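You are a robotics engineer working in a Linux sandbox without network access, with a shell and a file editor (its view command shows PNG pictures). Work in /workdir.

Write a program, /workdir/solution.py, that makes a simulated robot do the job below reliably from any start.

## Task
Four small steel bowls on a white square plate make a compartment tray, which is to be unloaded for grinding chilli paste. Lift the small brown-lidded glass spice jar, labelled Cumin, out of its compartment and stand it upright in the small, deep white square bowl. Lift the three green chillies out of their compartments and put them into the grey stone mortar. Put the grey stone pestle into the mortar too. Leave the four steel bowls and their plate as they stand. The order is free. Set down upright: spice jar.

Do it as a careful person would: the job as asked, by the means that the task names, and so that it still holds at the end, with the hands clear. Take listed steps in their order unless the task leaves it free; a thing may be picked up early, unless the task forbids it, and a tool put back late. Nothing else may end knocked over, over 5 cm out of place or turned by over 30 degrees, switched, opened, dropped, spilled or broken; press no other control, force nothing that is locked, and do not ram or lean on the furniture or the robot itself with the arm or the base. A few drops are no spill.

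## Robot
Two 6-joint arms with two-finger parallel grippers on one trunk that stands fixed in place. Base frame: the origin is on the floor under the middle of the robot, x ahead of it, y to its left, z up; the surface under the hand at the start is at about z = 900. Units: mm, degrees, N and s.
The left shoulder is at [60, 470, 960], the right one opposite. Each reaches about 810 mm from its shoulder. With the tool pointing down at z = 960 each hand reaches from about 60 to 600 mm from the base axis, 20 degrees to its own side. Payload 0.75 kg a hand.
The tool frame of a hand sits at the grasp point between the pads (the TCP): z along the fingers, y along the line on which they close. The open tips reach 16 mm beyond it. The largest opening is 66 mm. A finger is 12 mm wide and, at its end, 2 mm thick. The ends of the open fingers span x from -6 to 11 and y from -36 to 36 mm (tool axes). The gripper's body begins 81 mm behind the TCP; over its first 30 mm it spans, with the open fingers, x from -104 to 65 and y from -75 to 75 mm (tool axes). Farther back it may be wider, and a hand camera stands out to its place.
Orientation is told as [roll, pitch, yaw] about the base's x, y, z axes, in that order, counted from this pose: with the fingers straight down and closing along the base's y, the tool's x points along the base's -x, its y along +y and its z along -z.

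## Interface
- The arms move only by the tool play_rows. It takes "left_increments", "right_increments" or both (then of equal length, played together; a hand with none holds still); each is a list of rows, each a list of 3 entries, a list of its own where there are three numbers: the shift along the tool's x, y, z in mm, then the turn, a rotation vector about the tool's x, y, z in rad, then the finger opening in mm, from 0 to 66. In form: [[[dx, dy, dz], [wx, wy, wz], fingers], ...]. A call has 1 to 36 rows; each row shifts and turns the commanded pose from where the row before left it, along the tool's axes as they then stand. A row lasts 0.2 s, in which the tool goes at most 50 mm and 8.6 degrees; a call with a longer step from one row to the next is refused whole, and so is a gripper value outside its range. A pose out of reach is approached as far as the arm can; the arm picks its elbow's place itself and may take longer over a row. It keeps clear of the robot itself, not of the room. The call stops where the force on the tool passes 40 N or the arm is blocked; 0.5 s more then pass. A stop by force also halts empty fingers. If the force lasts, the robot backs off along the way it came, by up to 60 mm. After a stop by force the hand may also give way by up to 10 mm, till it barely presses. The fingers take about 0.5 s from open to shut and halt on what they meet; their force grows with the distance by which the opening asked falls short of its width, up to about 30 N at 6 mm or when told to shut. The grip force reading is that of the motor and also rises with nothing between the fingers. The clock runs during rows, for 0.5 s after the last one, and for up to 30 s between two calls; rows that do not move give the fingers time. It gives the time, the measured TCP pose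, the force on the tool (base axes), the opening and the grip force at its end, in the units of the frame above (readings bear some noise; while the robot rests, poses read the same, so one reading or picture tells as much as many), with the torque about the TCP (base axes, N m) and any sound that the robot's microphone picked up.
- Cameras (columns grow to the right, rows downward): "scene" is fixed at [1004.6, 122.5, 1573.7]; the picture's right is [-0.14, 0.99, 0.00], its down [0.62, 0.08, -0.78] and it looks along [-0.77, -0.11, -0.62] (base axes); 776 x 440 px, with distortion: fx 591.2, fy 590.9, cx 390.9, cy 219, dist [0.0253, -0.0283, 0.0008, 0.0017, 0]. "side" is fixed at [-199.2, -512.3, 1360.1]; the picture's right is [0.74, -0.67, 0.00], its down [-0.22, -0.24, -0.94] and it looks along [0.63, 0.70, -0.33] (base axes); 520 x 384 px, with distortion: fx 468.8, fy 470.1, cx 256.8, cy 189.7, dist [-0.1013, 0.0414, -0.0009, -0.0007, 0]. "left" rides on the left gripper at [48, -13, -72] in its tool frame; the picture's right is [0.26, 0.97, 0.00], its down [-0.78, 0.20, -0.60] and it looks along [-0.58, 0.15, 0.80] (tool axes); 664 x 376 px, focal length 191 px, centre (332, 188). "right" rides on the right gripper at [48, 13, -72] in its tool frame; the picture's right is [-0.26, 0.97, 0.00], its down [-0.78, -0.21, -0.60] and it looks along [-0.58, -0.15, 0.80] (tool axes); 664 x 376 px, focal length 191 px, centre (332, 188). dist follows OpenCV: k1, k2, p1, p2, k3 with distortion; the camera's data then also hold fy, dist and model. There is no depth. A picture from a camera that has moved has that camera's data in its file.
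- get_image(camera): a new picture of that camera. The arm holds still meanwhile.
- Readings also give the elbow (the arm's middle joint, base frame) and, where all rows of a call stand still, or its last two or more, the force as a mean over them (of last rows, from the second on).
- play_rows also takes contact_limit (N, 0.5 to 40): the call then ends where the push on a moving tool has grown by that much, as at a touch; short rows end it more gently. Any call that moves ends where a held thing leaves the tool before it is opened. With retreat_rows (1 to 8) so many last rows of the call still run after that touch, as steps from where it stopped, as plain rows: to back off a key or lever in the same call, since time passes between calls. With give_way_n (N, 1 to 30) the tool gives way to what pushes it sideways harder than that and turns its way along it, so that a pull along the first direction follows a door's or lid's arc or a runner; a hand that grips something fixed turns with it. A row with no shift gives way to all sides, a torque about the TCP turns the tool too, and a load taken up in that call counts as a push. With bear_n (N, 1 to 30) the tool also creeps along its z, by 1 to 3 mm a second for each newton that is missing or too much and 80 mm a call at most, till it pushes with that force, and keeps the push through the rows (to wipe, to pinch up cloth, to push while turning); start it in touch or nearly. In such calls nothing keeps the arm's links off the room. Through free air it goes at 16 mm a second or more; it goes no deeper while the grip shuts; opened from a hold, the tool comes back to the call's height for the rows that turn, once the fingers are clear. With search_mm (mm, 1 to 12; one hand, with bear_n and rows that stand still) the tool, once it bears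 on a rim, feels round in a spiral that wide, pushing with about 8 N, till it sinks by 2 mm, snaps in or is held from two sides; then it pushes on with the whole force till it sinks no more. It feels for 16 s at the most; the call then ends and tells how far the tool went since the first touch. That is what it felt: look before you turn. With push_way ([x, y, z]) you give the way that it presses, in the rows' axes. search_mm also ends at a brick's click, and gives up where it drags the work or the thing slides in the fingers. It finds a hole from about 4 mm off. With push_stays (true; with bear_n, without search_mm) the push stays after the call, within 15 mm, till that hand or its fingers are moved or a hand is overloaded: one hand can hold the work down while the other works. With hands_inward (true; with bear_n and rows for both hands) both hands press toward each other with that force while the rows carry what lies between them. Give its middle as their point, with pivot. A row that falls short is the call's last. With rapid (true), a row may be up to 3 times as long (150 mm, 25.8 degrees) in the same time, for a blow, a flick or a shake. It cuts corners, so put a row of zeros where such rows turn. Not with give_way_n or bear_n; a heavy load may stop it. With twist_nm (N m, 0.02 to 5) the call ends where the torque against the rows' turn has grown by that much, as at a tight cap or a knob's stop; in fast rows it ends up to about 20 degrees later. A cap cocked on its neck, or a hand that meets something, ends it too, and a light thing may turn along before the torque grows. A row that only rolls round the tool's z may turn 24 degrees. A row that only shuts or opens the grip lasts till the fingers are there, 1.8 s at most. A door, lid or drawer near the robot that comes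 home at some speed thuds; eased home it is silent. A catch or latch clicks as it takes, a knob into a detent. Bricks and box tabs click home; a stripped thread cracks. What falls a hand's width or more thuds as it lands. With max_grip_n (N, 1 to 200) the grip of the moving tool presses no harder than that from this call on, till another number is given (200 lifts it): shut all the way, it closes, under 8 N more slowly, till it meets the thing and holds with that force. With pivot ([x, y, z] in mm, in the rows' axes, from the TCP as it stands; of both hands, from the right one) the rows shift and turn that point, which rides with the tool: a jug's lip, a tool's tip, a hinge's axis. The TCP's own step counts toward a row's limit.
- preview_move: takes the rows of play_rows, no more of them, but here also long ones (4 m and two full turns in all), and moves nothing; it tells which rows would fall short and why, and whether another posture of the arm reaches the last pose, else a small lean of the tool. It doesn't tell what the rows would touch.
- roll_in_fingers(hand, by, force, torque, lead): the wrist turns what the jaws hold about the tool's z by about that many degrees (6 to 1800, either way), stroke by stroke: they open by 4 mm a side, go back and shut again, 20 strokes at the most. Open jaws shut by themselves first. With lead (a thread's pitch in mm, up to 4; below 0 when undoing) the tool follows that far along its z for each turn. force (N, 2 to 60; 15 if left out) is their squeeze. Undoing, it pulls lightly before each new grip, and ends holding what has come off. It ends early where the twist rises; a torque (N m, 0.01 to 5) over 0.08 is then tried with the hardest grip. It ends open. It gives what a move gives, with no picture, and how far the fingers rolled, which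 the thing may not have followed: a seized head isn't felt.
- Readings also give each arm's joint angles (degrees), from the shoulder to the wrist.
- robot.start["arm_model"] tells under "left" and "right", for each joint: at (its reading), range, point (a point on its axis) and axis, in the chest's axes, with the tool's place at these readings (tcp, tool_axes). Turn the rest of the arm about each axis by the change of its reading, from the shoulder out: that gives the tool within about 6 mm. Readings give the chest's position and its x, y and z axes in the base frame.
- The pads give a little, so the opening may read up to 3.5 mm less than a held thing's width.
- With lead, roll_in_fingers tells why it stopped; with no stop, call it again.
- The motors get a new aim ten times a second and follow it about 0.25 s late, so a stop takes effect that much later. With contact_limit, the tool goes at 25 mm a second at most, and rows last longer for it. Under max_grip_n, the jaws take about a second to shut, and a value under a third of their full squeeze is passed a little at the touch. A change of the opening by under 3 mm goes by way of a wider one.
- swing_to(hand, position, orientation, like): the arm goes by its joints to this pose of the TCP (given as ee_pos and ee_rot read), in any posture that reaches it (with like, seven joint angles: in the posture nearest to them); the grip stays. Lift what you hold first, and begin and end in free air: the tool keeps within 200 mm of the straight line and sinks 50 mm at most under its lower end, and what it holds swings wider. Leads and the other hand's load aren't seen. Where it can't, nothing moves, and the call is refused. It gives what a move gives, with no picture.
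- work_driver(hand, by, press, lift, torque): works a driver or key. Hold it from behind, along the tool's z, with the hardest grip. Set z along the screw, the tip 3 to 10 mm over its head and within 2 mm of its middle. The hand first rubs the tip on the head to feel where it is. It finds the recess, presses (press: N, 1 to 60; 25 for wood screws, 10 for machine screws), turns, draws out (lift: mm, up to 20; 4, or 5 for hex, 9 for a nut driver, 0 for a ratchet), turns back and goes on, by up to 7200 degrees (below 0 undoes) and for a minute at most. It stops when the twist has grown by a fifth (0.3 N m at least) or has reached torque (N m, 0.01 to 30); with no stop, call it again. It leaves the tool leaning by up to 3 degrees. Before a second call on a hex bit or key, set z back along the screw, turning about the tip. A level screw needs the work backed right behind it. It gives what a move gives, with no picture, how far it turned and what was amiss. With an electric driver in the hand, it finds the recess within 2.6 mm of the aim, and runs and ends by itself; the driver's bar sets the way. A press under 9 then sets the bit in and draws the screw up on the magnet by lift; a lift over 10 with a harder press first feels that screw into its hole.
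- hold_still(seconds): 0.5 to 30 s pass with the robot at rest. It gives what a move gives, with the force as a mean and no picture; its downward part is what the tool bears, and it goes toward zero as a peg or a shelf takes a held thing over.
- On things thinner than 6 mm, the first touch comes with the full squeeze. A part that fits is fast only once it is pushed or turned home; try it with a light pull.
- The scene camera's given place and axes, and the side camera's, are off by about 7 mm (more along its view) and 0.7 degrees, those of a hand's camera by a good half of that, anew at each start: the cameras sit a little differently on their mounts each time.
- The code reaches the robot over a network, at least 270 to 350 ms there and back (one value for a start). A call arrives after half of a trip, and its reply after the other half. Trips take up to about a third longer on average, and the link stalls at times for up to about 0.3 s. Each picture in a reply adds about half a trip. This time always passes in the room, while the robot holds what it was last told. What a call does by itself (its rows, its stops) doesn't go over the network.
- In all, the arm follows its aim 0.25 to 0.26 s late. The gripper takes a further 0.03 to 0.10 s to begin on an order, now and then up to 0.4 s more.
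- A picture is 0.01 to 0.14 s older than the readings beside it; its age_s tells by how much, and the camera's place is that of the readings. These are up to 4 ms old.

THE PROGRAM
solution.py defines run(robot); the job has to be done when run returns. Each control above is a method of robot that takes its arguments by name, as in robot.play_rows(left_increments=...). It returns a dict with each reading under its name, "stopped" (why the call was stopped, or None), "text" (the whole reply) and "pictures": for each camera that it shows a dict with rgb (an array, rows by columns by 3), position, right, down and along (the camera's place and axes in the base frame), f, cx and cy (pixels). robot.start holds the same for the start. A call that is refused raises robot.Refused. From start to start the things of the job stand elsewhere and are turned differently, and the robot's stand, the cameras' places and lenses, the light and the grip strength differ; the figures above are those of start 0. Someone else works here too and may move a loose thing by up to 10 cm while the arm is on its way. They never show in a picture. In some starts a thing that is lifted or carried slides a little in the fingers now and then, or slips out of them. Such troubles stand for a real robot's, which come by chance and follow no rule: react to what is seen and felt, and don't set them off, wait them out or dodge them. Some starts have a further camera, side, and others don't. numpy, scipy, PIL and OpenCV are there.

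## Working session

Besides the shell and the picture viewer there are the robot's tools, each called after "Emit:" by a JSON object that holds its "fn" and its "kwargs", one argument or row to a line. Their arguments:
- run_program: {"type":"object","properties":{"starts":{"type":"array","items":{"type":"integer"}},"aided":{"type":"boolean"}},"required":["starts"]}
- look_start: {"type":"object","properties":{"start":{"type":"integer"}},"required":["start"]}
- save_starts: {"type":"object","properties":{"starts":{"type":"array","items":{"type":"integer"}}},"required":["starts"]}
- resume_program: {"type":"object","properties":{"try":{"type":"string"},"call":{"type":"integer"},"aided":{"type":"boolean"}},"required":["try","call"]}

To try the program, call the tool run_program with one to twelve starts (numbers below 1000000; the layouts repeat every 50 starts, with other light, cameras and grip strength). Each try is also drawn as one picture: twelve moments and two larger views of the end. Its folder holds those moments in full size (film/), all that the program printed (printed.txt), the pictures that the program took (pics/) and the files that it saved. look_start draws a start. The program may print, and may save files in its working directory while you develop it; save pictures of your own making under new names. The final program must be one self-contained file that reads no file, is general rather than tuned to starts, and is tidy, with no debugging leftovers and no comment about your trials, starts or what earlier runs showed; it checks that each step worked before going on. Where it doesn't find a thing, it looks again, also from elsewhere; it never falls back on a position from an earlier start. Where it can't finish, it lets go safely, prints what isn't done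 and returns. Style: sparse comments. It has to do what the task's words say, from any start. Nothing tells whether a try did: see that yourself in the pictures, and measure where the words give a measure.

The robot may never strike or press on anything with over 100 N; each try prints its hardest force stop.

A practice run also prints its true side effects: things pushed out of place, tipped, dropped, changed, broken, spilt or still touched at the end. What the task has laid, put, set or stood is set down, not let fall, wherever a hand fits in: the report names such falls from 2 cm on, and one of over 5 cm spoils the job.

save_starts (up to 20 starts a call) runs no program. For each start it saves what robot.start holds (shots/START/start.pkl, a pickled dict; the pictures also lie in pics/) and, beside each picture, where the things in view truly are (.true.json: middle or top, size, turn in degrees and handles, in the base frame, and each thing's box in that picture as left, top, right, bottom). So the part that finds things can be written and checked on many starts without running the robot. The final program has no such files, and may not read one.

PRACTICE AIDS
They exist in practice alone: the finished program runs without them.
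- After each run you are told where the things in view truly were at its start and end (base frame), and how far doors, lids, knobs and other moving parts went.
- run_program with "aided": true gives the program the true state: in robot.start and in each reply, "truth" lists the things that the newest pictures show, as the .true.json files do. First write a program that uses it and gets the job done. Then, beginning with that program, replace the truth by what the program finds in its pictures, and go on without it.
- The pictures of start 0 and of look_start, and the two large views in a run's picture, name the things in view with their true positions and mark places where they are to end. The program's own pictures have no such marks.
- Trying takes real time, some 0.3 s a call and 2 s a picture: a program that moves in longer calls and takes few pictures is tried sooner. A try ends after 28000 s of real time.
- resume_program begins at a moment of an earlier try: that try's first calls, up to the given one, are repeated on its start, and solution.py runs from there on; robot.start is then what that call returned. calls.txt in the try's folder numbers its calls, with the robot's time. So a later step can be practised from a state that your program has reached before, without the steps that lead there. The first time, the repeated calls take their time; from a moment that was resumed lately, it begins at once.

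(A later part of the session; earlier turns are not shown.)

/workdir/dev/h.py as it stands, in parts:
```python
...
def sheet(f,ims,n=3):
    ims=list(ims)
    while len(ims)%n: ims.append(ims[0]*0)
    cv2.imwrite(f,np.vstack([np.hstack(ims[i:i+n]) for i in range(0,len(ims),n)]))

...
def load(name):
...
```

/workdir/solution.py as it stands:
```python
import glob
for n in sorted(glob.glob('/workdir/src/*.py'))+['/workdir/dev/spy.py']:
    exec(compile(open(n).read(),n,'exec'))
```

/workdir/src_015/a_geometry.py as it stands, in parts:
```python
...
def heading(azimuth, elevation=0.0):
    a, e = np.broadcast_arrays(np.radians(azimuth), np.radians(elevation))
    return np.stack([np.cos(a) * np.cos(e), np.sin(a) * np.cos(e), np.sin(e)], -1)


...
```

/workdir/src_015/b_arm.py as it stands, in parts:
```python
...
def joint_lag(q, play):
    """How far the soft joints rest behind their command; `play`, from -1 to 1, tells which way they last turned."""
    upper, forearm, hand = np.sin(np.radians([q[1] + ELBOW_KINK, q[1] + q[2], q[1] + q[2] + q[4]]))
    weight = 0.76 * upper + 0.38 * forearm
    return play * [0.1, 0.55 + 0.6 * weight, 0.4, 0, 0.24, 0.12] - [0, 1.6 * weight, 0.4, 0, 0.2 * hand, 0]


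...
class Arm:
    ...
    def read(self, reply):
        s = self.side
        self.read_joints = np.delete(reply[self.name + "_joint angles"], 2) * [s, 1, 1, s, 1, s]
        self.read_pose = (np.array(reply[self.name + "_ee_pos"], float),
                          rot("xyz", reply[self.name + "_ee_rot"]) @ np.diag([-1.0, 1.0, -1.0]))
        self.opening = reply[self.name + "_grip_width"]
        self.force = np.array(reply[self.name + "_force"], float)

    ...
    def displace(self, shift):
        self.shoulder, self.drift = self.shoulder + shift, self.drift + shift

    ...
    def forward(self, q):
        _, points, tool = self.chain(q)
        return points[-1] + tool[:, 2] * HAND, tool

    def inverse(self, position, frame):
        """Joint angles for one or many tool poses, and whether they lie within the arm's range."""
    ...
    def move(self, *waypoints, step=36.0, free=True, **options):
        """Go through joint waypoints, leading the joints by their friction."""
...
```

Emit:
{"fn": "run_program", "kwargs": {
  "starts": [50,60,59,51,112,113],
  "aided": true
}}

```text
start 50: the program ran to its end; ended at 517 s after 207 calls; force stops 0; side effects: none; picture: runs/018_start50/film.png
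truly, at the start (base frame, mm): spice jar middle [403.0, -73.0, 957.0], turned -90.0 degrees; square bowl middle [326.0, 71.0, 929.0], turned 1.0 degrees; chilli middle [403.0, -167.0, 949.0], turned -90.0 degrees; mortar middle [521.0, 117.0, 945.0], turned -89.0 degrees; chilli middle [497.0, -73.0, 949.0], turned -90.0 degrees; chilli middle [497.0, -167.0, 949.0], turned -90.0 degrees; pestle middle [371.0, 267.0, 919.0], turned 107.0 degrees; lid middle [403.0, -73.0, 1001.0], turned -90.0 degrees; small steel bowl middle [403.0, -73.0, 921.0], turned -90.0 degrees; small steel bowl middle [403.0, -167.0, 921.0], turned -90.0 degrees; square plate middle [450.0, -120.0, 908.0], turned -90.0 degrees; small steel bowl middle [497.0, -73.0, 921.0], turned -90.0 degrees; small steel bowl middle [497.0, -167.0, 921.0], turned -90.0 degrees; chilli paste bowl middle [585.0, 297.0, 918.0], turned -90.0 degrees
truly, at the end (base frame, mm): spice jar middle [323.0, 67.0, 953.0], turned -89.0 degrees; square bowl middle [326.0, 71.0, 929.0], turned 1.0 degrees; chilli middle [500.0, 95.0, 966.0], turned 108.0 degrees; mortar middle [521.0, 117.0, 945.0], turned -89.0 degrees; chilli middle [543.0, 107.0, 967.0], turned -139.0 degrees; chilli middle [543.0, 138.0, 968.0], turned 170.0 degrees; pestle middle [536.0, 105.0, 990.0], turned 140.0 degrees; socket switch middle [532.0, -680.0, 1109.0], turned to 8.0 degrees (shut -8.0, open 8.0); mixer plug middle [610.0, -673.0, 1110.0], turned 180.0 degrees; peeled garlic clove middle [560.0, -429.0, 908.0]; garlic bowl middle [570.0, -430.0, 912.0], turned -90.0 degrees; peeled garlic clove middle [580.0, -431.0, 908.0]; chilli paste bowl middle [585.0, 297.0, 918.0], turned -90.0 degrees; measuring jug middle [650.0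, 635.0, 972.0], turned -110.0 degrees; small steel bowl middle [403.0, -167.0, 921.0], turned -90.0 degrees; square plate middle [646.0, 356.0, 908.0], turned -85.0 degrees
truly, parts that move: socket switch turns from -8 (shut) to 8 (open) degrees: 8 at the start, 8 to 8 on the way, 8 at the end; top right counter unit drawer slides from 0 (shut) to 475 (open) mm: 0 at the start, 0 to 0 on the way, 0 at the end; left counter cupboard door turns from 0 (shut) to 108 (open) degrees: 0 at the start, 0 to 0 on the way, 0 at the end

start 60: the program ran to its end; ended at 652 s after 260 calls; force stops 0; side effects: mortar was pushed out of place; picture: runs/018_start60/film.png
truly, at the start (base frame, mm): spice jar middle [453.0, -73.0, 957.0], turned -90.0 degrees; square bowl middle [370.0, 92.0, 929.0], turned 21.0 degrees; chilli middle [453.0, -167.0, 949.0], turned -90.0 degrees; mortar middle [538.0, 105.0, 945.0], turned 90.0 degrees; chilli middle [547.0, -73.0, 949.0], turned -90.0 degrees; chilli middle [547.0, -167.0, 949.0], turned -90.0 degrees; pestle middle [441.0, 277.0, 919.0], turned -159.0 degrees; lid middle [453.0, -73.0, 1001.0], turned -90.0 degrees; small steel bowl middle [453.0, -167.0, 921.0], turned -90.0 degrees; small steel bowl middle [453.0, -73.0, 921.0], turned -90.0 degrees; square plate middle [500.0, -120.0, 908.0], turned -90.0 degrees; small steel bowl middle [547.0, -167.0, 921.0], turned -90.0 degrees; small steel bowl middle [547.0, -73.0, 921.0], turned -90.0 degrees
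truly, at the end (base frame, mm): spice jar middle [370.0, 95.0, 953.0], turned -86.0 degrees; square bowl middle [370.0, 92.0, 929.0], turned 21.0 degrees; chilli middle [529.0, 130.0, 965.0], turned -171.0 degrees; mortar middle [511.0, 154.0, 945.0], turned 128.0 degrees; chilli middle [546.0, -50.0, 910.0], turned -20.0 degrees; chilli middle [530.0, 161.0, 960.0], turned -102.0 degrees; pestle middle [511.0, 126.0, 986.0], turned 119.0 degrees; mixer plug middle [660.0, -673.0, 1110.0], turned 180.0 degrees; peeled garlic clove middle [610.0, -429.0, 908.0]; garlic bowl middle [620.0, -430.0, 912.0], turned -90.0 degrees; peeled garlic clove middle [630.0, -431.0, 908.0]; small steel bowl middle [454.0, -186.0, 921.0], turned -100.0 degrees; lid middle [370.0, 95.0, 997.0], turned -86.0 degrees; chilli paste bowl middle [635.0, 297.0, 918.0], turned -90.0 degrees; small steel bowl middle [547.0, -167.0, 921.0], turned -90.0 degrees; measuring jug middle [700.0, 635.0, 972.0], turned -110.0 degrees
truly, parts that move: socket switch turns from -8 (shut) to 8 (open) degrees: 8 at the start, 8 to 8 on the way, 8 at the end; top right counter unit drawer slides from 0 (shut) to 475 (open) mm: 0 at the start, 0 to 0 on the way, 0 at the end; top left counter unit drawer slides from 0 (shut) to 475 (open) mm: 0 at the start, 0 to 0 on the way, 0 at the end
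the fingers missed the chilli

start 59: the program ran to its end; ended at 503 s after 211 calls; force stops 0; side effects: none; picture: runs/018_start59/film.png
truly, at the start (base frame, mm): spice jar middle [453.0, -123.0, 957.0], turned -90.0 degrees; square bowl middle [373.0, 87.0, 929.0], turned 172.0 degrees; chilli middle [453.0, -217.0, 949.0], turned -90.0 degrees; mortar middle [564.0, 64.0, 945.0], turned -110.0 degrees; chilli middle [547.0, -123.0, 949.0], turned -90.0 degrees; chilli middle [547.0, -217.0, 949.0], turned -90.0 degrees; pestle middle [417.0, 245.0, 919.0], turned 90.0 degrees; lid middle [453.0, -123.0, 1001.0], turned -90.0 degrees; small steel bowl middle [453.0, -123.0, 921.0], turned -90.0 degrees; small steel bowl middle [453.0, -217.0, 921.0], turned -90.0 degrees; square plate middle [500.0, -170.0, 908.0], turned -90.0 degrees; small steel bowl middle [547.0, -123.0, 921.0], turned -90.0 degrees; small steel bowl middle [547.0, -217.0, 921.0], turned -90.0 degrees
truly, at the end (base frame, mm): spice jar middle [371.0, 80.0, 953.0], turned -66.0 degrees; square bowl middle [373.0, 87.0, 929.0], turned 172.0 degrees; chilli middle [559.0, 55.0, 958.0], turned 25.0 degrees; mortar middle [564.0, 64.0, 945.0], turned -110.0 degrees; chilli middle [593.0, 68.0, 967.0], turned -110.0 degrees; chilli middle [589.0, 96.0, 982.0], turned -160.0 degrees; pestle middle [580.0, 52.0, 988.0], turned 135.0 degrees; socket switch middle [582.0, -730.0, 1109.0], turned to 8.0 degrees (shut -8.0, open 8.0); peeled garlic clove middle [610.0, -479.0, 908.0]; garlic bowl middle [620.0, -480.0, 912.0], turned -90.0 degrees; small steel bowl middle [453.0, -217.0, 921.0], turned -90.0 degrees; peeled garlic clove middle [630.0, -481.0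, 908.0]; mixer plug middle [660.0, -723.0, 1110.0], turned 180.0 degrees; small steel bowl middle [547.0, -217.0, 921.0], turned -90.0 degrees; measuring jug middle [700.0, 585.0, 972.0], turned -110.0 degrees; square plate middle [500.0, -170.0, 908.0], turned -90.0 degrees
truly, parts that move: socket switch turns from -8 (shut) to 8 (open) degrees: 8 at the start, 8 to 8 on the way, 8 at the end; left counter cupboard door turns from 0 (shut) to 108 (open) degrees: 0 at the start, 0 to 0 on the way, 0 at the end

start 51: the program ran to its end; ended at 1069 s after 442 calls; force stops 1, the hardest at 40 N; side effects: bowl tipped; cumin jar tipped; bowl was pushed out of place; mortar was pushed out of place; picture: runs/018_start51/film.png
truly, at the start (base frame, mm): spice jar middle [403.0, -123.0, 957.0], turned -90.0 degrees; square bowl middle [310.0, 94.0, 929.0], turned 87.0 degrees; chilli middle [403.0, -217.0, 949.0], turned -90.0 degrees; mortar middle [504.0, 59.0, 945.0], turned 160.0 degrees; chilli middle [497.0, -123.0, 949.0], turned -90.0 degrees; chilli middle [497.0, -217.0, 949.0], turned -90.0 degrees; pestle middle [382.0, 271.0, 919.0], turned 61.0 degrees; lid middle [403.0, -123.0, 1001.0], turned -90.0 degrees; small steel bowl middle [403.0, -217.0, 921.0], turned -90.0 degrees; small steel bowl middle [403.0, -123.0, 921.0], turned -90.0 degrees; square plate middle [450.0, -170.0, 908.0], turned -90.0 degrees; small steel bowl middle [497.0, -217.0, 921.0], turned -90.0 degrees; small steel bowl middle [497.0, -123.0, 921.0], turned -90.0 degrees; measuring jug middle [650.0, 585.0, 972.0], turned -110.0 degrees; chilli paste bowl middle [585.0, 247.0, 918.0], turned -90.0 degrees
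truly, at the end (base frame, mm): spice jar middle [362.0, 64.0, 927.0], turned -107.0 degrees; square bowl middle [329.0, 82.0, 946.0], turned 71.0 degrees; chilli middle [592.0, 6.0, 978.0], turned -142.0 degrees; mortar middle [573.0, -16.0, 945.0], turned 164.0 degrees; chilli middle [573.0, 11.0, 968.0], turned -149.0 degrees; chilli middle [606.0, -1.0, 974.0], turned -115.0 degrees; pestle middle [554.0, -48.0, 996.0], turned 70.0 degrees; peeled garlic clove middle [560.0, -478.0, 908.0]; garlic bowl middle [570.0, -480.0, 912.0], turned -90.0 degrees; peeled garlic clove middle [580.0, -481.0, 908.0]; mixer plug middle [610.0, -723.0, 1110.0], turned -180.0 degrees; small steel bowl middle [403.0, -217.0, 921.0], turned -90.0 degrees; measuring jug middle [650.0, 585.0, 972.0], turned -110.0 degrees; small steel bowl middle [497.0, -217.0, 921.0], turned -90.0 degrees; chilli paste bowl middle [585.0, 247.0, 918.0], turned -90.0 degrees; square plate middle [450.0, -170.0, 908.0], turned -90.0 degrees
truly, parts that move: socket switch turns from -8 (shut) to 8 (open) degrees: 8 at the start, 8 to 8 on the way, 8 at the end; top left counter unit drawer slides from 0 (shut) to 475 (open) mm: 0 at the start, 0 to 0 on the way, 0 at the end; mixer speed dial turns from 0 (shut) to 105 (open) degrees: -0 at the start, -0 to -0 on the way, -0 at the end; mixer coupler turns from 0 (shut) to 360 (open) degrees: -0 at the start, -0 to -0 on the way, -0 at the end; top right counter unit drawer slides from 0 (shut) to 475 (open) mm: 0 at the start, 0 to 0 on the way, 0 at the end
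the chilli is not where it was seen
the right arm stopped: stopped in row 5 (right hand): the force on the tool passed its limit at 40 N (the readings are from after the stop); the commanded pose is now the measured one
the right arm stopped: stopped in row 22 (right hand): the arm was blocked; the commanded pose is now the measured one
the left arm stopped: stopped in row 9 (left hand): the held thing left the tool; the commanded pose is now the measured one
Not done: a jar is not known to be in the bowl.

start 112: the program ran to its end; ended at 499 s after 207 calls; force stops 0; side effects: none; picture: runs/018_start112/film.png
truly, at the start (base frame, mm): spice jar middle [453.0, -173.0, 957.0], turned -90.0 degrees; square bowl middle [385.0, 31.0, 929.0], turned -9.0 degrees; chilli middle [453.0, -267.0, 949.0], turned -90.0 degrees; mortar middle [556.0, 12.0, 945.0], turned 8.0 degrees; chilli middle [547.0, -173.0, 949.0], turned -90.0 degrees; chilli middle [547.0, -267.0, 949.0], turned -90.0 degrees; pestle middle [399.0, 213.0, 919.0], turned -42.0 degrees; lid middle [453.0, -173.0, 1001.0], turned -90.0 degrees; small steel bowl middle [453.0, -173.0, 921.0], turned -90.0 degrees; small steel bowl middle [453.0, -267.0, 921.0], turned -90.0 degrees; square plate middle [500.0, -220.0, 908.0], turned -90.0 degrees; small steel bowl middle [547.0, -173.0, 921.0], turned -90.0 degrees; small steel bowl middle [547.0, -267.0, 921.0], turned -90.0 degrees
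truly, at the end (base frame, mm): spice jar middle [381.0, 27.0, 953.0], turned -70.0 degrees; square bowl middle [385.0, 31.0, 929.0], turned -9.0 degrees; chilli middle [556.0, -25.0, 973.0], turned 154.0 degrees; mortar middle [556.0, 12.0, 945.0], turned 8.0 degrees; chilli middle [578.0, 10.0, 962.0], turned 53.0 degrees; chilli middle [563.0, 44.0, 971.0], turned -157.0 degrees; pestle middle [571.0, -4.0, 984.0], turned 154.0 degrees; small steel bowl middle [453.0, -267.0, 921.0], turned -90.0 degrees; peeled garlic clove middle [610.0, -529.0, 908.0]; garlic bowl middle [620.0, -530.0, 912.0], turned -90.0 degrees; small steel bowl middle [547.0, -267.0, 921.0], turned -90.0 degrees; peeled garlic clove middle [630.0, -531.0, 908.0]; square plate middle [500.0, -220.0, 908.0], turned -90.0 degrees; small steel bowl middle [453.0, -173.0, 921.0], turned -90.0 degrees; measuring jug middle [700.0, 535.0, 972.0], turned -110.0 degrees; small steel bowl middle [548.0, -174.0, 921.0], turned -88.0 degrees
truly, parts that move: top left counter unit drawer slides from 0 (shut) to 475 (open) mm: 0 at the start, 0 to 0 on the way, 0 at the end; socket switch turns from -8 (shut) to 8 (open) degrees: 8 at the start, 8 to 8 on the way, 8 at the end; top right counter unit drawer slides from 0 (shut) to 475 (open) mm: 0 at the start, 0 to 0 on the way, 0 at the end

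start 113: the program ran to its end; ended at 524 s after 213 calls; force stops 0; side effects: none; picture: runs/018_start113/film.png
truly, at the start (base frame, mm): spice jar middle [403.0, -73.0, 957.0], turned -90.0 degrees; square bowl middle [345.0, 100.0, 929.0], turned -90.0 degrees; chilli middle [403.0, -167.0, 949.0], turned -90.0 degrees; mortar middle [500.0, 114.0, 945.0], turned 12.0 degrees; chilli middle [497.0, -73.0, 949.0], turned -90.0 degrees; chilli middle [497.0, -167.0, 949.0], turned -90.0 degrees; pestle middle [436.0, 291.0, 919.0], turned 130.0 degrees; lid middle [403.0, -73.0, 1001.0], turned -90.0 degrees; small steel bowl middle [403.0, -167.0, 921.0], turned -90.0 degrees; small steel bowl middle [403.0, -73.0, 921.0], turned -90.0 degrees; square plate middle [450.0, -120.0, 908.0], turned -90.0 degrees; small steel bowl middle [497.0, -167.0, 921.0], turned -90.0 degrees; small steel bowl middle [497.0, -73.0, 921.0], turned -90.0 degrees; chilli paste bowl middle [585.0, 297.0, 918.0], turned -90.0 degrees; measuring jug middle [650.0, 635.0, 972.0], turned -110.0 degrees
truly, at the end (base frame, mm): spice jar middle [347.0, 99.0, 953.0], turned -85.0 degrees; square bowl middle [345.0, 100.0, 929.0], turned -90.0 degrees; chilli middle [505.0, 80.0, 973.0], turned 166.0 degrees; mortar middle [496.0, 117.0, 945.0], turned 19.0 degrees; chilli middle [516.0, 108.0, 964.0], turned -146.0 degrees; chilli middle [504.0, 123.0, 958.0], turned -138.0 degrees; pestle middle [512.0, 115.0, 995.0], turned 174.0 degrees; socket switch middle [532.0, -680.0, 1109.0], turned to 8.0 degrees (shut -8.0, open 8.0); mixer plug middle [610.0, -673.0, 1110.0], turned 180.0 degrees; peeled garlic clove middle [560.0, -429.0, 908.0];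 garlic bowl middle [570.0, -430.0, 912.0], turned -90.0 degrees; peeled garlic clove middle [580.0, -431.0, 908.0]; chilli paste bowl middle [585.0, 297.0, 918.0], turned -90.0 degrees; measuring jug middle [650.0, 635.0, 972.0], turned -110.0 degrees; small steel bowl middle [403.0, -167.0, 921.0], turned -90.0 degrees; square plate middle [646.0, 356.0, 908.0], turned -85.0 degrees
truly, parts that move: top right counter unit drawer slides from 0 (shut) to 475 (open) mm: 0 at the start, 0 to 0 on the way, 0 at the end; socket switch turns from -8 (shut) to 8 (open) degrees: 8 at the start, 8 to 8 on the way, 8 at the end; top left counter unit drawer slides from 0 (shut) to 475 (open) mm: 0 at the start, 0 to 0 on the way, 0 at the end
```

```bash
cd /workdir; dev/S 018; grep END runs/018*/log.txt; sort -k3 -n dev/mem.txt | tail -1
```

```text
== 018_start50 5 picks, down: 3.7F8 0.5F12 2.1F10 6.5F4 7.2F9 
s[-3 -4 953]903 c[-21 -22 966]913 c[22 -10 967]914 c[22 21 968]913 p[15 -12 990]929 
== 018_start51 7 picks, down: 4.4F10 0.3F16 5.3F7 7.1F19 2.5F5 
 266 SETBACK the chilli is not where it was seen
 308 MOVED mortar [ 67. -73. 0.] yaw 160.0 164.0 v49
 333 REPLY stopped in row 5 (right hand): the force on the tool passed its limit at 40 N (the readings are fro
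 333 SETBACK the right arm stopped: stopped in row 5 (right hand): the force on the tool passed its limit at 4
 347 MOVED spice jar [-22. -8. 0.] yaw -121.0 -107.0 v55
 347 MOVED square bowl [-18. -7. 0.] yaw 65.0 71.0 v55
 376 REPLY stopped in row 22 (right hand): the arm was blocked; the commanded pose is now the measured one [] 
 376 SETBACK the right arm stopped: stopped in row 22 (right hand): the arm was blocked; the commanded pose is
s[33 -18 927]900 c[19 22 978]919 c[0 27 968]912 c[33 15 974]919 p[-19 -32 996]916 
== 018_start59 5 picks, down: 5.7F4 0.8F10 6.4F19 -0.9F5 33.3F18 23.F19 
s[-2 -7 953]903 c[-5 -9 958]912 c[29 4 967]919 c[25 32 982]921 p[16 -12 988]925 
== 018_start60 5 picks, down: 4.5F7 2.3F7 0.7F18 -0.8F4 
 246 MOVED mortar [-8. -3. 0.] yaw 90.0 108.0 v37
 255 SETBACK the fingers missed the chilli
 277 MOVED mortar [-19. 52. 0.] yaw 108.0 128.0 v38
 402 SETBACK the chilli is not where it was seen
s[0 3 953]903 c[18 -24 965]913 c[35 -204 910]889 c[19 7 960]912 p[0 -28 986]912 
== 018_start112 5 picks, down: 0.3F5 -2.1F7 -1.F7 0.5F6 9.2F10 
s[-4 -4 953]903 c[0 -37 973]919 c[22 -2 962]916 c[7 32 971]917 p[15 -16 984]912 
== 018_start113 5 picks, down: 6.6F13 -1.2F10 5.9F6 12.1F9 13.4F10 
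s[2 -1 953]903 c[9 -37 973]919 c[20 -9 964]917 c[8 6 958]911 p[16 -2 995]926 
runs/018_start112/log.txt: 498 END cpu 61 rss 454
runs/018_start113/log.txt: 523 END cpu 75 rss 524
runs/018_start50/log.txt: 515 END cpu 67 rss 514
runs/018_start51/log.txt:1068 END cpu 146 rss 618
runs/018_start59/log.txt: 501 END cpu 58 rss 414
runs/018_start60/log.txt: 651 END cpu 89 rss 650
Mem:            3984        2194        1644          13         372        1790
```

```bash
cd /workdir && W=150 dev/L 018_start60 195 420 "move \(pick\|settle\) zz"; echo; W=150 dev/L 018_start51 100 380 "move pick\|move settle"
```

```text
 201 move lower miss [-0.2 -0.7 2.3] g 11.3 F7
 204 grip 25.3 -> 25.3 [ 553.6 62.1 1016.4]
 210 PICK chilli(546,-78,951) az-86 el0 err[-5,-5,5] y-84 t4 z931-961 call 87 rss 379
 210 plan left 61 -10 [-43. 49. 48. -30. 33. 74.] 5.6s
 233 inspect v35 0.84 chilli(552,-76,943) az-85 el3 err[1,-3,-3] y-84 t4 z931-961 0.97/1.0 0.99/1.0
 233 plan left 65 -10 [-45. 49. 49. -17. 29. 64.] 4.3s
 241 pick v36 0.82 chilli(553,-81,943) az-83 el0 err[2,-8,-3] y-84 t4 z931-961 0.94/1.0 0.94/1.0 0.85/1.0
 246 move pick miss [-0.1 -3. 32.7] g 32.6 F24
 246 MOVED mortar [-8. -3. 0.] yaw 90.0 108.0 v37
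 246 pick v37 0.82 chilli(553,-81,944) az-83 el0 err[2,-8,-2] y-84 t4 z931-961 0.94/1.0 0.85/1.0 0.83/0.9
 250 move pick miss [-10.1 -14. 44.3] g 32.6 F31
 252 move settle miss [-4.9 -7.2 48.7] g 32.6 F29
 253 move settle miss [11.9 10.1 26.6] g 30.9 F21
 255 grip 0.0 -> 0.0 [561. -57.6 966.1]
 255 SETBACK the fingers missed the chilli
 259 grip 14.0 -> 13.8 [567.6 -46.5 955.4]
 277 MOVED mortar [-19. 52. 0.] yaw 108.0 128.0 v38
 320 find bowl v49/12 0.68 bowl(371,95,900) err[1,3,0]
 320 find mortar v49/12 0.46 mortar(511,156,900) err[0,2,0]
 320 find jar v49/12 | 0.51 jar(370,98,954) az0 el90 err[0,3,1] y-86 t0 z903-1003 | 0.30 jar(293,-13,870) az95 el32 err[-77,-108,-83] y-86 t0 z903-100
 320 find chilli v49/12 | 0.86 chilli(459,-164,942) az-83 el-7 err[-1,0,-1] y-86 t157 z928-958 | 0.56 chilli(522,165,948) az-76 el-48 err[5,1,-11] y-9
 320 find pestle v49/12 | 0.48 pestle(440,279,917) az-158 el1 err[-1,2,-2] y-159 t0 z900-939 | 0.24 
 320 STOCK doubt 3 loose ['chilli', 'pestle'] placed ['jar', 'chilli']
 381 find bowl v61/24 0.72 bowl(371,95,900) err[1,3,0]
 381 find mortar v61/24 0.42 mortar(511,156,900) err[0,2,0]
 381 find jar v61/24 | 0.52 jar(369,98,954) az0 el90 err[-1,3,1] y-86 t0 z903-1003 | 0.30 jar(254,-134,1000) az88 el3 err[-116,-229,47] y-86 t0 z903-1
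 381 find chilli v61/24 | 0.87 chilli(458,-164,944) az-83 el-6 err[-2,0,1] y-86 t157 z928-958 | 0.53 chilli(518,165,952) az-87 el-42 err[1,1,-7] y-94 
 381 find pestle v61/24 | 0.55 pestle(439,279,921) az-159 el2 err[-2,2,2] y-159 t0 z900-939 | 0.22 
 381 STOCK doubt 4 loose ['chilli', 'pestle'] placed ['jar', 'chilli']
 402 inspect v63 0.00 chilli(556,-51,913) az-31 el-7 err[10,-1,3] y-20 t120 z889-930 -0.58/1.0 -0.59/1.0
 402 SETBACK the chilli is not where it was seen
 402 inside chilli | 0.52 chilli(519,169,953) az-85 el-45 err[2,5,-6] y-94 t142 z913-1005 | 0.21 chilli(503,160,974) az32 el-43 err[-14,-4,15] y-94 t1
 402 inside pestle | 0.13 
 402 PICK chilli(458,-164,944) az-83 el-6 err[-2,0,1] y-86 t157 z928-958 call 161 rss 489
 402 plan right 56 -20 [ 49. 37. 59. -23. 91. -43.] 3.9s

 105 inspect v19 0.53 jar(401,-125,958) az0 el90 err[-2,-2,1] y-90 t0 z907-1007 0.66/1.0 0.65/1.0
 105 plan right -3 12 [ 45. 6. 108. -0. 28. 0.] 0.1s
 110 pick v20 0.63 jar(403,-122,958) az-162 el89 err[0,1,1] y-90 t0 z907-1007 0.72/1.0 0.59/1.0 0.74/1.0
 113 pick v21 0.64 jar(403,-121,958) az-148 el89 err[0,2,1] y-90 t0 z907-1007 0.52/1.0 0.74/1.0 0.72/1.0
 118 grip 0.0 -> 41.2 [ 401.9 -121.8 972.8]
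 121 check_load v22 0.19 jar(405,-119,1027) az44 el87 err[4,2,0] y-90 t1 z976-1077 0.27/0.7
 121 place [66. 30. 72. -0. 41. 0.] [308.9 91.9 965.8] jar(310,92,951) az72 el89
 126 check_load v23 0.47 jar(314,97,1043) az70 el86 err[2,6,2] y-69 t2 z991-1092 0.64/0.8
 126 find bowl v24/1 0.43 bowl(310,91,900) err[0,-3,0]
 126 place [66. 29. 73. 0. 40. -0.] [308.4 88.8 966.3] jar(311,95,951) az67 el86
 133 move lower miss [-1.6 0.5 4.4] g 41.2 F10
 137 grip 55.2 -> 55.4 [307. 89.2 970.9]
 143 PICK chilli(495,-225,954) az-86 el-5 err[-2,-8,5] y-90 t2 z939-959 call 60 rss 303
 143 plan right 16 -20 [ 31. 34. 58. 0. 90. -63.] 2.1s
 158 inspect v26 0.79 chilli(496,-223,949) az-89 el1 err[-1,-6,0] y-90 t2 z939-959 0.92/1.0 0.91/1.0
 158 plan right 10 -10 [ 38. 35. 60. -18. 90. -51.] 2.1s
 164 pick v27 0.79 chilli(497,-223,949) az-88 el0 err[0,-6,0] y-90 t2 z939-959 0.91/1.0 0.90/1.0 0.83/0.7
 167 pick v28 0.75 chilli(497,-222,948) az-90 el2 err[0,-5,-1] y-90 t2 z939-959 0.90/1.0 0.74/0.8 0.77/1.0
 173 grip 0.0 -> 11.2 [ 495.6 -207.4 949.9]
 175 check_load v29 0.62 chilli(494,-225,1018) az-85 el-12 err[0,-6,-3] y-90 t6 z1006-1036 0.80/0.7
 175 place [51. 43. 51. 0. 34. 0.] [502.1 76.4 996.8] chilli(501,74,981) az-121 el-76
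 181 check_load v30 0.67 chilli(495,64,1084) az-81 el-87 err[0,-1,-8] y-130 t77 z1029-1154 0.94/0.7
 181 find mortar v31/1 0.26 mortar(508,56,900) err[4,-3,0]
 181 place [49. 42. 52. -0. 34. -0.] [520.6 56.9 999.3] chilli(519,54,982) az-118 el-79
 187 move lower miss [ 0.3 -0.5 0.3] g 11.2 F16
 191 grip 25.2 -> 25.2 [ 522. 56.6 1000. ]
 197 PICK chilli(495,-127,949) az-87 el0 err[-6,-4,3] y-87 t13 z929-963 call 82 rss 440
 197 plan right 35 -10 [ 44. 38. 55. -13. 79. -47.] 6.4s
 212 inspect v33 0.85 chilli(499,-126,942) az-81 el-4 err[-2,-3,-4] y-87 t13 z929-963 0.99/1.0 1.00/1.0
 212 plan right 30 -10 [ 41. 34. 62. -7. 70. -54.] 3.7s
 220 pick v34 0.90 chilli(499,-122,941) az-84 el-2 err[-2,1,-5] y-87 t13 z929-963 0.96/1.0 0.96/1.0 0.95/1.0
 223 pick v35 0.91 chilli(498,-122,943) az-85 el1 err[-3,1,-3] y-87 t13 z929-963 0.93/1.0 0.96/1.0 0.96/1.0
 228 grip 0.0 -> 11.5 [ 495.1 -111. 945.1]
 230 check_load v36 0.68 chilli(496,-133,1014) az-83 el-4 err[-1,-7,-5] y-86 t11 z998-1039 0.94/0.5
 230 place [51. 40. 67. -4. 4. 5.] [505.7 85.6 999.3] chilli(502,82,981) az-132 el-68
 235 check_load v37 0.57 chilli(497,73,1079) az-129 el-78 err[-2,3,-9] y-155 t83 z1024-1151 0.88/0.5
 235 find mortar v38/1 0.23 mortar(506,57,900) err[2,-2,0]
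 235 place [ 52. 40. 72. 3. -11. -3.] [ 502. 86.5 1001.7] chilli(501,86,979) az-127 el-78
 239 check_load v39 0.61 chilli(501,87,1084) az-124 el-81 err[-1,4,-10] y-154 t83 z1031-1157 0.91/0.5
 239 find mortar v40/1 0.23 mortar(507,57,900) err[3,-2,0]
 239 place [ 53. 40. 69. 13. -5. -20.] [ 490.8 100.1 1007.8] chilli(492,98,985) az-90 el-76
 247 move lower miss [-1.3 -0.4 5.3] g 11.4 F7
 251 grip 25.4 -> 25.2 [ 488.3 99.7 1010.6]
 257 PICK chilli(402,-222,956) az-88 el-3 err[-1,-5,7] y-90 t1 z939-960 call 106 rss 493
 257 plan right 15 -20 [ 45. 28. 71. -16. 97. -46.] 4.9s
 266 inspect v42 0.00 chilli(402,-222,956) az-88 el-3 err[-1,-5,7] y-90 t1 z939-960 0.00/0.0 0.00/0.0
 266 SETBACK the chilli is not where it was seen
 308 MOVED mortar [ 67. -73. 0.] yaw 160.0 164.0 v49
 325 find bowl v54/12 0.25 bowl(393,-84,900) err[46,-173,0]
 325 find mortar v54/12 0.12 mortar(409,-137,900) err[-163,-122,0]
 325 STOCK doubt 0 loose [] placed []
 333 REPLY stopped in row 5 (right hand): the force on the tool passed its limit at 40 N (the readings are from after the stop); the commanded pose is
 333 SETBACK the right arm stopped: stopped in row 5 (right hand): the force on the tool passed its limit at 40 N (the readings are from after the sto
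 336 grip 66.0 -> 66.0 [ 460. 149.7 1003.1]
 347 MOVED spice jar [-22. -8. 0.] yaw -121.0 -107.0 v55
 347 MOVED square bowl [-18. -7. 0.] yaw 65.0 71.0 v55
 376 REPLY stopped in row 22 (right hand): the arm was blocked; the commanded pose is now the measured one [] 65.9 66.0 [366.9, 466.4, 1177.0] [663.6,
 376 SETBACK the right arm stopped: stopped in row 22 (right hand): the arm was blocked; the commanded pose is now the measured one
```

```bash
cd /workdir/dev && export OMP_NUM_THREADS=1 && cat > t.py <<'E'
from h import *
A,E,V,L=load('018_start51')
for i in range(39,50): v=V[i]; print(i,v.h,v.clock,v.read_joints,v.read_pose[0],v.position)
for i,m in enumerate(L['moves']):
    if m['h']=='right' and 55<i<80: print(i,m['caller'],[w.round() for w in m['w']],m['q'].round(),m['trim'])
sheet('g1.png',[cv2.resize(V[i].picture['rgb'][:,:,::-1],None,fx=.6,fy=.6) for i in (41,42,43)],3)
E
python t.py; sed -n 104,114p ../runs/018_start51/calls.txt
```

```text
39 right 239.2 [51.1 34.1 61.2 -5.3  6.7  5.4] [ 508.4   82.4 1105.8] [ 444.9   33.5 1076.6]
40 left 239.2 [-43.1  -8.4  83.1  -1.7  65.7   0.7] [ 371.6  170.9 1191.1] [ 310.5  221.7 1212.2]
41 right 263.9 [ 51.3  20.2  83.8  20.6  -0.7 -26.6] [ 463.6   32.8 1102.8] [ 404.3  -21.6 1073.4]
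42 right 266.6 [ 57.8  40.3  44.1 -18.1  -1.3   5.2] [ 450.9  153.6 1204.2] [ 409.7  103.2 1150.3]
43 right 274.9 [ 57.3  31.2  74.4 -59.8 -14.8  37.2] [ 394.5  132.8 1077.9] [ 365.8   63.4 1041.4]
44 right 279.6 [ 62.2  42.8  50.2 -47.4 -25.5  18.2] [ 345.1  205.  1172.7] [ 340.8  149.9 1112.3]
45 right 283.6 [ 65.4  47.9  41.8 -46.1 -35.6  10.2] [ 285.9  223.6 1199.9] [ 300.   179.6 1133.3]
46 right 287.8 [ 64.6  51.8  37.6 -50.1 -42.4   9.2] [ 274.9  224.  1189.7] [ 299.4  185.4 1124.2]
47 right 292.1 [ 64.5  52.1  44.9 -39.9 -48.6   0.3] [ 281.9  217.6 1158.8] [ 302.5  182.1 1089.9]
48 right 297.8 [ 48.9  40.   72.  -56.9 -33.9  18.3] [ 445.2  113.6 1034. ] [435.2  44.5 991. ]
49 left 308.5 [-26.6 -10.   63.6  -2.  114.9  55.9] [ 314.5  335.5 1248.3] [ 288.9  393.1 1312.3]
56 release [array([ 53.,  39.,  69.,  16.,  -4., -22.])] [ 53.  39.  69.  18.  -4. -24.] [-2.3  0.7  2.8]
57 release [array([ 53.,  32.,  81.,   8.,  -9., -15.])] [ 53.  31.  81.  10.  -8. -17.] [-2.3  0.7  2.8]
58 release [array([ 53.,  26.,  81.,   8.,  -9., -15.])] [ 53.  26.  81.  13.  -8. -20.] [-1.7  0.6  2.8]
59 travel [array([ 53.,  26.,  81.,  13.,  -8., -20.]), array([ 35., -31., 115.,   0.,  60.,  -0.]), array([ 35., -31., 115.,   0.,  60.,  -0.])] [ 52.  20.  84.  19.  -1. -25.] [-20.  -20.   13.3]
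60 travel [array([ 52.,  20.,  84.,  19.,  -1., -25.]), array([ 36.,  12.,  59.,  -0., 105., -46.]), array([ 36.,  12.,  59.,  -0., 105., -46.])] [ 58.  40.  44. -19.  -2.   7.] [-20. -20. -20.]
62 travel [array([ 58.,  40.,  44., -19.,  -2.,   7.]), array([ 27.,  -9.,  62.,   0., 116., -55.]), array([ 27.,  -9.,  62.,   0., 116., -55.])] [ 58.  31.  75. -61. -15.  39.] [-20. -20.  20.]
63 travel [array([ 58.,  31.,  75., -61., -15.,  39.]), array([ 32.,  -2.,  61.,   0., 101., -55.]), array([ 32.,  -2.,  61.,   0., 101., -55.])] [ 63.  43.  50. -49. -26.  20.] [ 10.9 -20.   20. ]
64 travel [array([ 63.,  43.,  50., -49., -26.,  20.]), array([ 54.,  -5.,  66.,  -0.,  97., -30.]), array([ 54.,  -5.,  66.,  -0.,  97., -30.])] [ 66.  48.  42. -47. -36.  12.] [ 10.9 -20.   20. ]
65 travel [array([ 66.,  48.,  42., -47., -36.,  12.]), array([ 45.,   1.,  69.,   0.,  78., -15.]), array([ 45.,   1.,  69.,   0.,  78., -15.])] [ 65.  52.  38. -51. -43.  11.] [ 20. -20.  20.]
66 travel [array([ 65.,  52.,  38., -51., -43.,  11.]), array([63.,  4., 66.,  0., 76., 45.]), array([63.,  4., 66.,  0., 76., 45.])] [ 65.  52.  45. -41. -49.   2.] [ 20. -20.  20.]
67 travel [array([ 65.,  52.,  45., -41., -49.,   2.]), array([ 37.,  -3.,  63.,   0., 104.,  10.]), array([ 37.,  -3.,  63.,   0., 104.,  10.])] [ 49.  40.  72. -58. -34.  20.] [-20. -20.  20.]
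68 stand_aside [array([ 49.,  32.,  72., -58., -34.,  20.]), array([  0., -20.,  90.,   0.,  90.,   0.])] [  44.   61.   34. -106.  -38.   59.] [-20. -20.  20.]
76 release [array([ 45.,  64.,  32., -91., -49.,  27.])] [ 45.  63.  32. -91. -49.  27.] [0. 0. 0.]
77 release [array([ 45.,  60.,  33., -91., -49.,  27.])] [ 45.  58.  32. -91. -48.  26.] [0. 0. 0.]
78 release [array([ 45.,  54.,  33., -91., -49.,  27.])] [ 45.  53.  33. -91. -49.  26.] [  0.1   2.7 -11.9]
79 travel [array([ 45.,  53.,  33., -91., -49.,  26.]), array([ 27.,  -9.,  62.,   0., 116., -55.]), array([ 27.,  -9.,  62.,   0., 116., -55.])] [ 38.  27.  60. -80.  -5.  11.] [-20. -20.   4.]
104 251.6 s play_rows
105 254.9 s play_rows
106 257.2 s play_rows
107 263.9 s play_rows
108 264.3 s get_image
109 266.6 s play_rows
110 267.0 s get_image
111 271.2 s play_rows
112 272.4 s play_rows
113 274.9 s play_rows
114 275.3 s get_image
```

View /workdir/runs/018_start51/film.png

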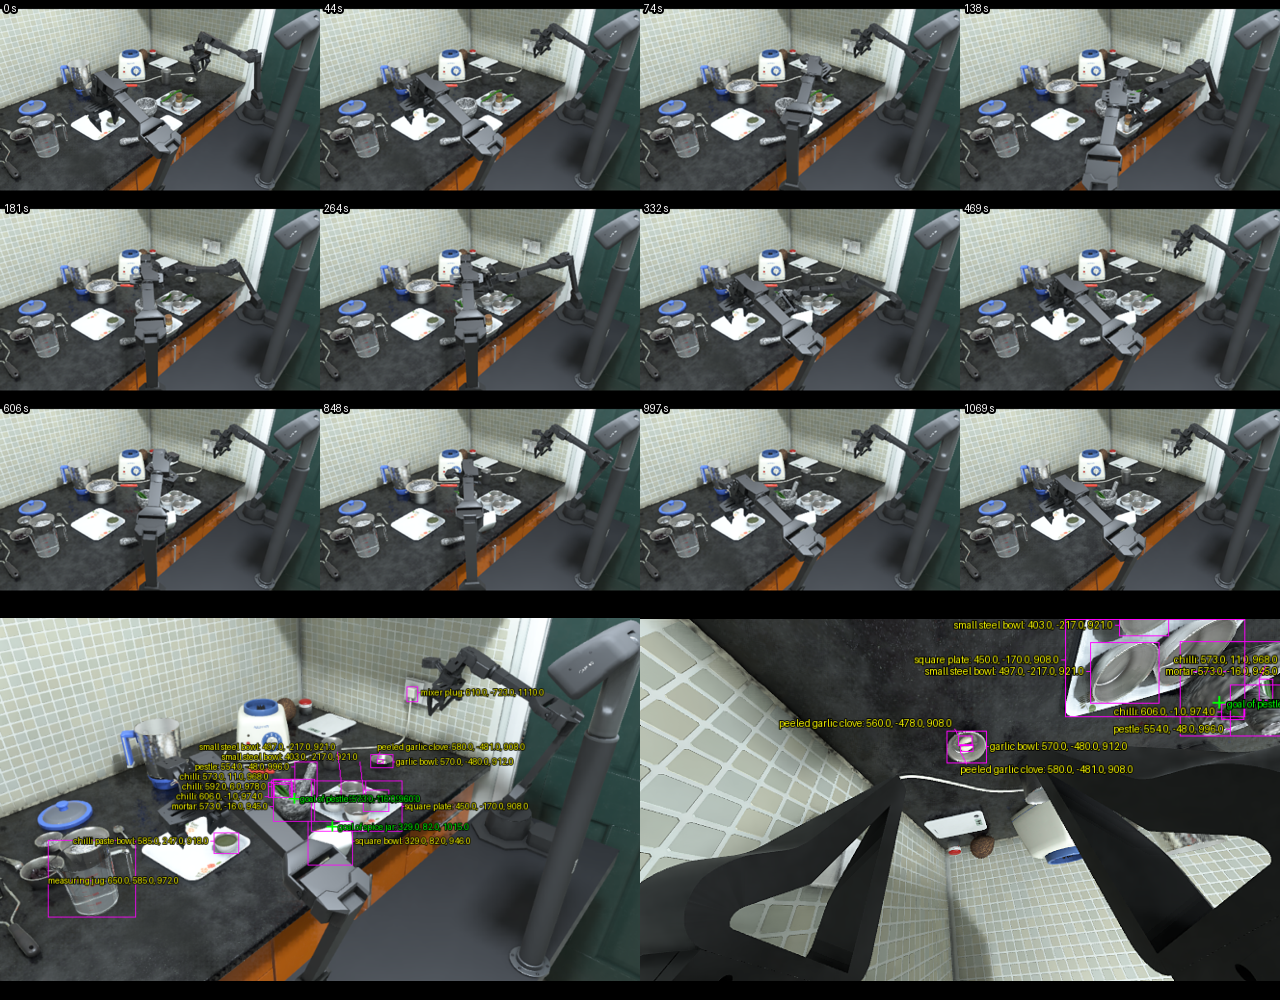

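```bash
cd /workdir && cat > dev/res3.py <<'E'
import glob,pickle,os
for n in sorted(glob.glob('/workdir/src/*.py')): exec(compile(open(n).read(),n,'exec'))
np.set_printoptions(suppress=True,linewidth=200,precision=1)
def run(robot):
    L=pickle.load(open('/workdir/runs/018_start51/log.pkl','rb'))
    class R:
        start={**L['start'],**{a:b for a,b in robot.start.items() if a!='pictures'}}
        def play_rows(s,**k):
            r=robot.preview_move(**k); print('PREVIEW',{a:b for a,b in r.items() if a not in('pictures','truth')})
            r=robot.play_rows(**k); print('PLAY',len(k['right_increments']),r['stopped'],r['text'][:700],list(r)); return r
    a=Arm(R(),'right'); e=L['eyes']['right']; a.offset=e['offset']; a.displace(e['drift']); print(a.offset)
    m=L['moves'][58]; a.command,a.play,a.trim=m['cmd'],m['play'],m['trim']
    print(a.read_joints,a.inverse(a.command[0]+a.drift,a.command[1]))
    rt=a.rows_to
    def f(p,r): print(a.inverse(p+a.drift,r)[0]) if a.inverse(p+a.drift,r)[0][4]<12 else 0; return rt(p,r)
    a.rows_to=f
    a.move(*L['moves'][59]['w'])
E
cp dev/res3.py solution.py
```

```text
(no output)
```

Emit:
{"fn": "resume_program", "kwargs": {
  "try": "018_start51",
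  "call": 106
}}

```text
start 51: the program ran to its end; ended at 260 s after 2 calls; force stops 0; side effects: none; picture: runs/019_start51/film.png
truly, at the start (base frame, mm): spice jar middle [403.0, -123.0, 957.0], turned -90.0 degrees; square bowl middle [310.0, 94.0, 929.0], turned 87.0 degrees; chilli middle [403.0, -217.0, 949.0], turned -90.0 degrees; mortar middle [504.0, 59.0, 945.0], turned 160.0 degrees; chilli middle [497.0, -123.0, 949.0], turned -90.0 degrees; chilli middle [497.0, -217.0, 949.0], turned -90.0 degrees; pestle middle [382.0, 271.0, 919.0], turned 61.0 degrees; lid middle [403.0, -123.0, 1001.0], turned -90.0 degrees; small steel bowl middle [403.0, -217.0, 921.0], turned -90.0 degrees; small steel bowl middle [403.0, -123.0, 921.0], turned -90.0 degrees; square plate middle [450.0, -170.0, 908.0], turned -90.0 degrees; small steel bowl middle [497.0, -217.0, 921.0], turned -90.0 degrees; small steel bowl middle [497.0, -123.0, 921.0], turned -90.0 degrees; measuring jug middle [650.0, 585.0, 972.0], turned -110.0 degrees; chilli paste bowl middle [585.0, 247.0, 918.0], turned -90.0 degrees
truly, at the end (base frame, mm): spice jar middle [308.0, 87.0, 953.0], turned -69.0 degrees; square bowl middle [310.0, 94.0, 929.0], turned 87.0 degrees; chilli middle [403.0, -217.0, 949.0], turned -90.0 degrees; mortar middle [504.0, 59.0, 945.0], turned 160.0 degrees; chilli middle [491.0, 95.0, 983.0], turned -112.0 degrees; chilli middle [533.0, 71.0, 973.0], turned -128.0 degrees; pestle middle [382.0, 271.0, 919.0], turned 61.0 degrees; lid middle [308.0, 87.0, 997.0], turned -69.0 degrees; small steel bowl middle [497.0, -123.0, 921.0], turned -90.0 degrees; small steel bowl middle [403.0, -123.0, 921.0], turned -90.0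 degrees; square plate middle [450.0, -170.0, 908.0], turned -90.0 degrees; chilli paste bowl middle [585.0, 247.0, 918.0], turned -90.0 degrees; small steel bowl middle [497.0, -217.0, 921.0], turned -90.0 degrees; small steel bowl middle [403.0, -217.0, 921.0], turned -90.0 degrees; square plate middle [645.0, 306.0, 908.0], turned -85.0 degrees; strainer middle [797.0, 56.0, 976.0], turned -139.0 degrees
truly, parts that move: socket switch turns from -8 (shut) to 8 (open) degrees: 8 at the start, 8 to 8 on the way, 8 at the end
[ 0.5 -0.2  0.2 -1.2 -0.5  1.6]
[ 53.   25.8  80.6  14.4  -7.5 -21.2] (array([ 53.1,  23.3,  80.6,  11.8,  -8.2, -18.6]), np.True_)
[ 53.1  22.7  80.8  17.   -6.5 -23.5]
[ 52.5  21.2  81.7  17.7  -4.6 -24.1]
[ 51.7  18.9  83.1  23.5  -1.7 -29.7]
[50.9 16.6 84.5 -2.1  1.2 -3.8]
[ 50.2  14.3  85.9   7.9   4.  -13.5]
[ 49.4  12.   87.3   9.1   6.9 -14.5]
[ 48.7   9.7  88.7   9.3   9.8 -14.4]
PREVIEW {'stopped': None, 'text': 'every row is in reach', 'every row is in reach': ''}
PLAY 27 None clock: 259.4
left_ee_pos: [374.7, 169.6, 1189.8]
left_ee_rot: [-1.7, -39.7, -42.8]
left_force: [0.0, 0.5, 0.2]
left_moment: [0.0, -0.01, 0.04]
left_grip_width: 65.9
left_grasp_force: 0.1
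left_joint angles: [42.9, -7.9, 0.0, 82.8, 1.8, 65.4, -0.7]
left_elbow: [73.8, 460.2, 1262.5]
right_ee_pos: [464.2, 32.4, 1102.2]
right_ee_rot: [-23.4, -75.3, 75.2]
right_force: [14.9, 12.9, -2.6]
right_moment: [0.29, -0.22, -0.14]
right_grip_width: 66.1
right_grasp_force: 0.0
right_joint angles: [51.3, 20.2, 0.0, 83.8, 21.3, -0.5, -27.3]
right_elbow: [159.4, -346.3, 1221.1]
right hand out of reach, approached as far as the arm can: row 4 (row 4: the arm can't take that pose from this posture; short by 7.0 m ['stopped', 'text', 'clock', 'left_ee_pos', 'left_ee_rot', 'left_force', 'left_moment', 'left_grip_width', 'left_grasp_force', 'left_joint angles', 'left_elbow', 'right_ee_pos', 'right_ee_rot', 'right_force', 'right_moment', 'right_grip_width', 'right_grasp_force', 'right_joint angles', 'right_elbow', 'right hand out of reach, approached as far as the arm can', "right joints allow a turn about the tool's z of", 'chest position', 'chest axes', 'pictures']
```

```bash
cd /workdir && cat > dev/res3.py <<'E'
import glob,pickle,os
for n in sorted(glob.glob('/workdir/src/*.py')): exec(compile(open(n).read(),n,'exec'))
np.set_printoptions(suppress=True,linewidth=200,precision=1)
def run(robot):
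    S={'n':0}; out=open('/workdir/dev/a.txt','w')
    def P(*a,**k): print(*a,**k,file=out,flush=True)
    class R:
        start=robot.start
        def play_rows(s,**k):
            r=robot.play_rows(**k); S['short']=[r[x] for x in r if 'reach' in x]; S['dt']=r['clock']-S.get('t',0); S['t']=r['clock']
            if S['short'] and S['n']<3: S['n']+=1; P(r['text'][r['text'].index('right_joint'):r['text'].index('chest pos')])
            return r
    a=Arm(R(),'right'); rg=np.random.default_rng(0)
    def go(q,**k):
        for i in range(4):
            a.move(np.array(q,float),free=False,**k)
            if not S['short']: P('.',end=''); return
            P('X',a.read_joints[3:5].round(),end='')
            a.command=a.forward(a.read_joints+joint_lag(a.read_joints,a.play))
    go([30,10,80,0,30,0])
    for tw in(0,15,30):
        for step in(36,16):
            for lat in(0,3,-3,8,-8):
                a.trim=lat*heading(120)
                P(' |',lat,end=' ')
                go([30,26,81,tw,-9+rg.random()*2,-20],step=step); go([28,14,88,tw,14+rg.random()*2,-20],step=step)
                P('%d'%(a.read_joints[3]-tw),end='')
            P('  tw',tw,'step',step)
E
cp dev/res3.py solution.py
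```

```text
(no output)
```

Emit:
{"fn": "run_program", "kwargs": {
  "starts": [51],
  "aided": true
}}

```text
start 51: the program ran to its end; ended at 399 s after 116 calls; force stops 0; side effects: none; picture: runs/020_start51/film.png
truly, at the start (base frame, mm): spice jar middle [403.0, -123.0, 957.0], turned -90.0 degrees; square bowl middle [310.0, 94.0, 929.0], turned 87.0 degrees; chilli middle [403.0, -217.0, 949.0], turned -90.0 degrees; mortar middle [504.0, 59.0, 945.0], turned 160.0 degrees; chilli middle [497.0, -123.0, 949.0], turned -90.0 degrees; chilli middle [497.0, -217.0, 949.0], turned -90.0 degrees; pestle middle [382.0, 271.0, 919.0], turned 61.0 degrees; lid middle [403.0, -123.0, 1001.0], turned -90.0 degrees; small steel bowl middle [403.0, -217.0, 921.0], turned -90.0 degrees; small steel bowl middle [403.0, -123.0, 921.0], turned -90.0 degrees; square plate middle [450.0, -170.0, 908.0], turned -90.0 degrees; small steel bowl middle [497.0, -217.0, 921.0], turned -90.0 degrees; small steel bowl middle [497.0, -123.0, 921.0], turned -90.0 degrees; measuring jug middle [650.0, 585.0, 972.0], turned -110.0 degrees; chilli paste bowl middle [585.0, 247.0, 918.0], turned -90.0 degrees
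truly, at the end (base frame, mm): spice jar middle [403.0, -123.0, 957.0], turned -90.0 degrees; square bowl middle [310.0, 94.0, 929.0], turned 87.0 degrees; chilli middle [403.0, -217.0, 949.0], turned -90.0 degrees; mortar middle [504.0, 59.0, 945.0], turned 160.0 degrees; chilli middle [497.0, -123.0, 949.0], turned -90.0 degrees; chilli middle [497.0, -217.0, 949.0], turned -90.0 degrees; pestle middle [382.0, 271.0, 919.0], turned 61.0 degrees; small steel bowl middle [497.0, -217.0, 921.0], turned -90.0 degrees; small steel bowl middle [497.0, -123.0, 921.0], turned -90.0 degrees; lid middle [403.0, -123.0, 1001.0], turned -90.0 degrees; square plate middle [450.0, -170.0, 908.0], turned -90.0 degrees; steel tumbler middle [694.0, -337.0, 953.0], turned -90.0 degrees; small steel bowl middle [403.0, -217.0, 921.0], turned -90.0 degrees; small steel bowl middle [403.0, -123.0, 921.0], turned -90.0 degrees; mixer speed dial middle [874.0, -206.0, 989.0], turned to -0.0 degrees (shut 0.0, open 105.0); peeled garlic clove middle [560.0, -478.0, 908.0]
truly, parts that move: mixer speed dial turns from 0 (shut) to 105 (open) degrees: -0 at the start, -0 to -0 on the way, -0 at the end
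```

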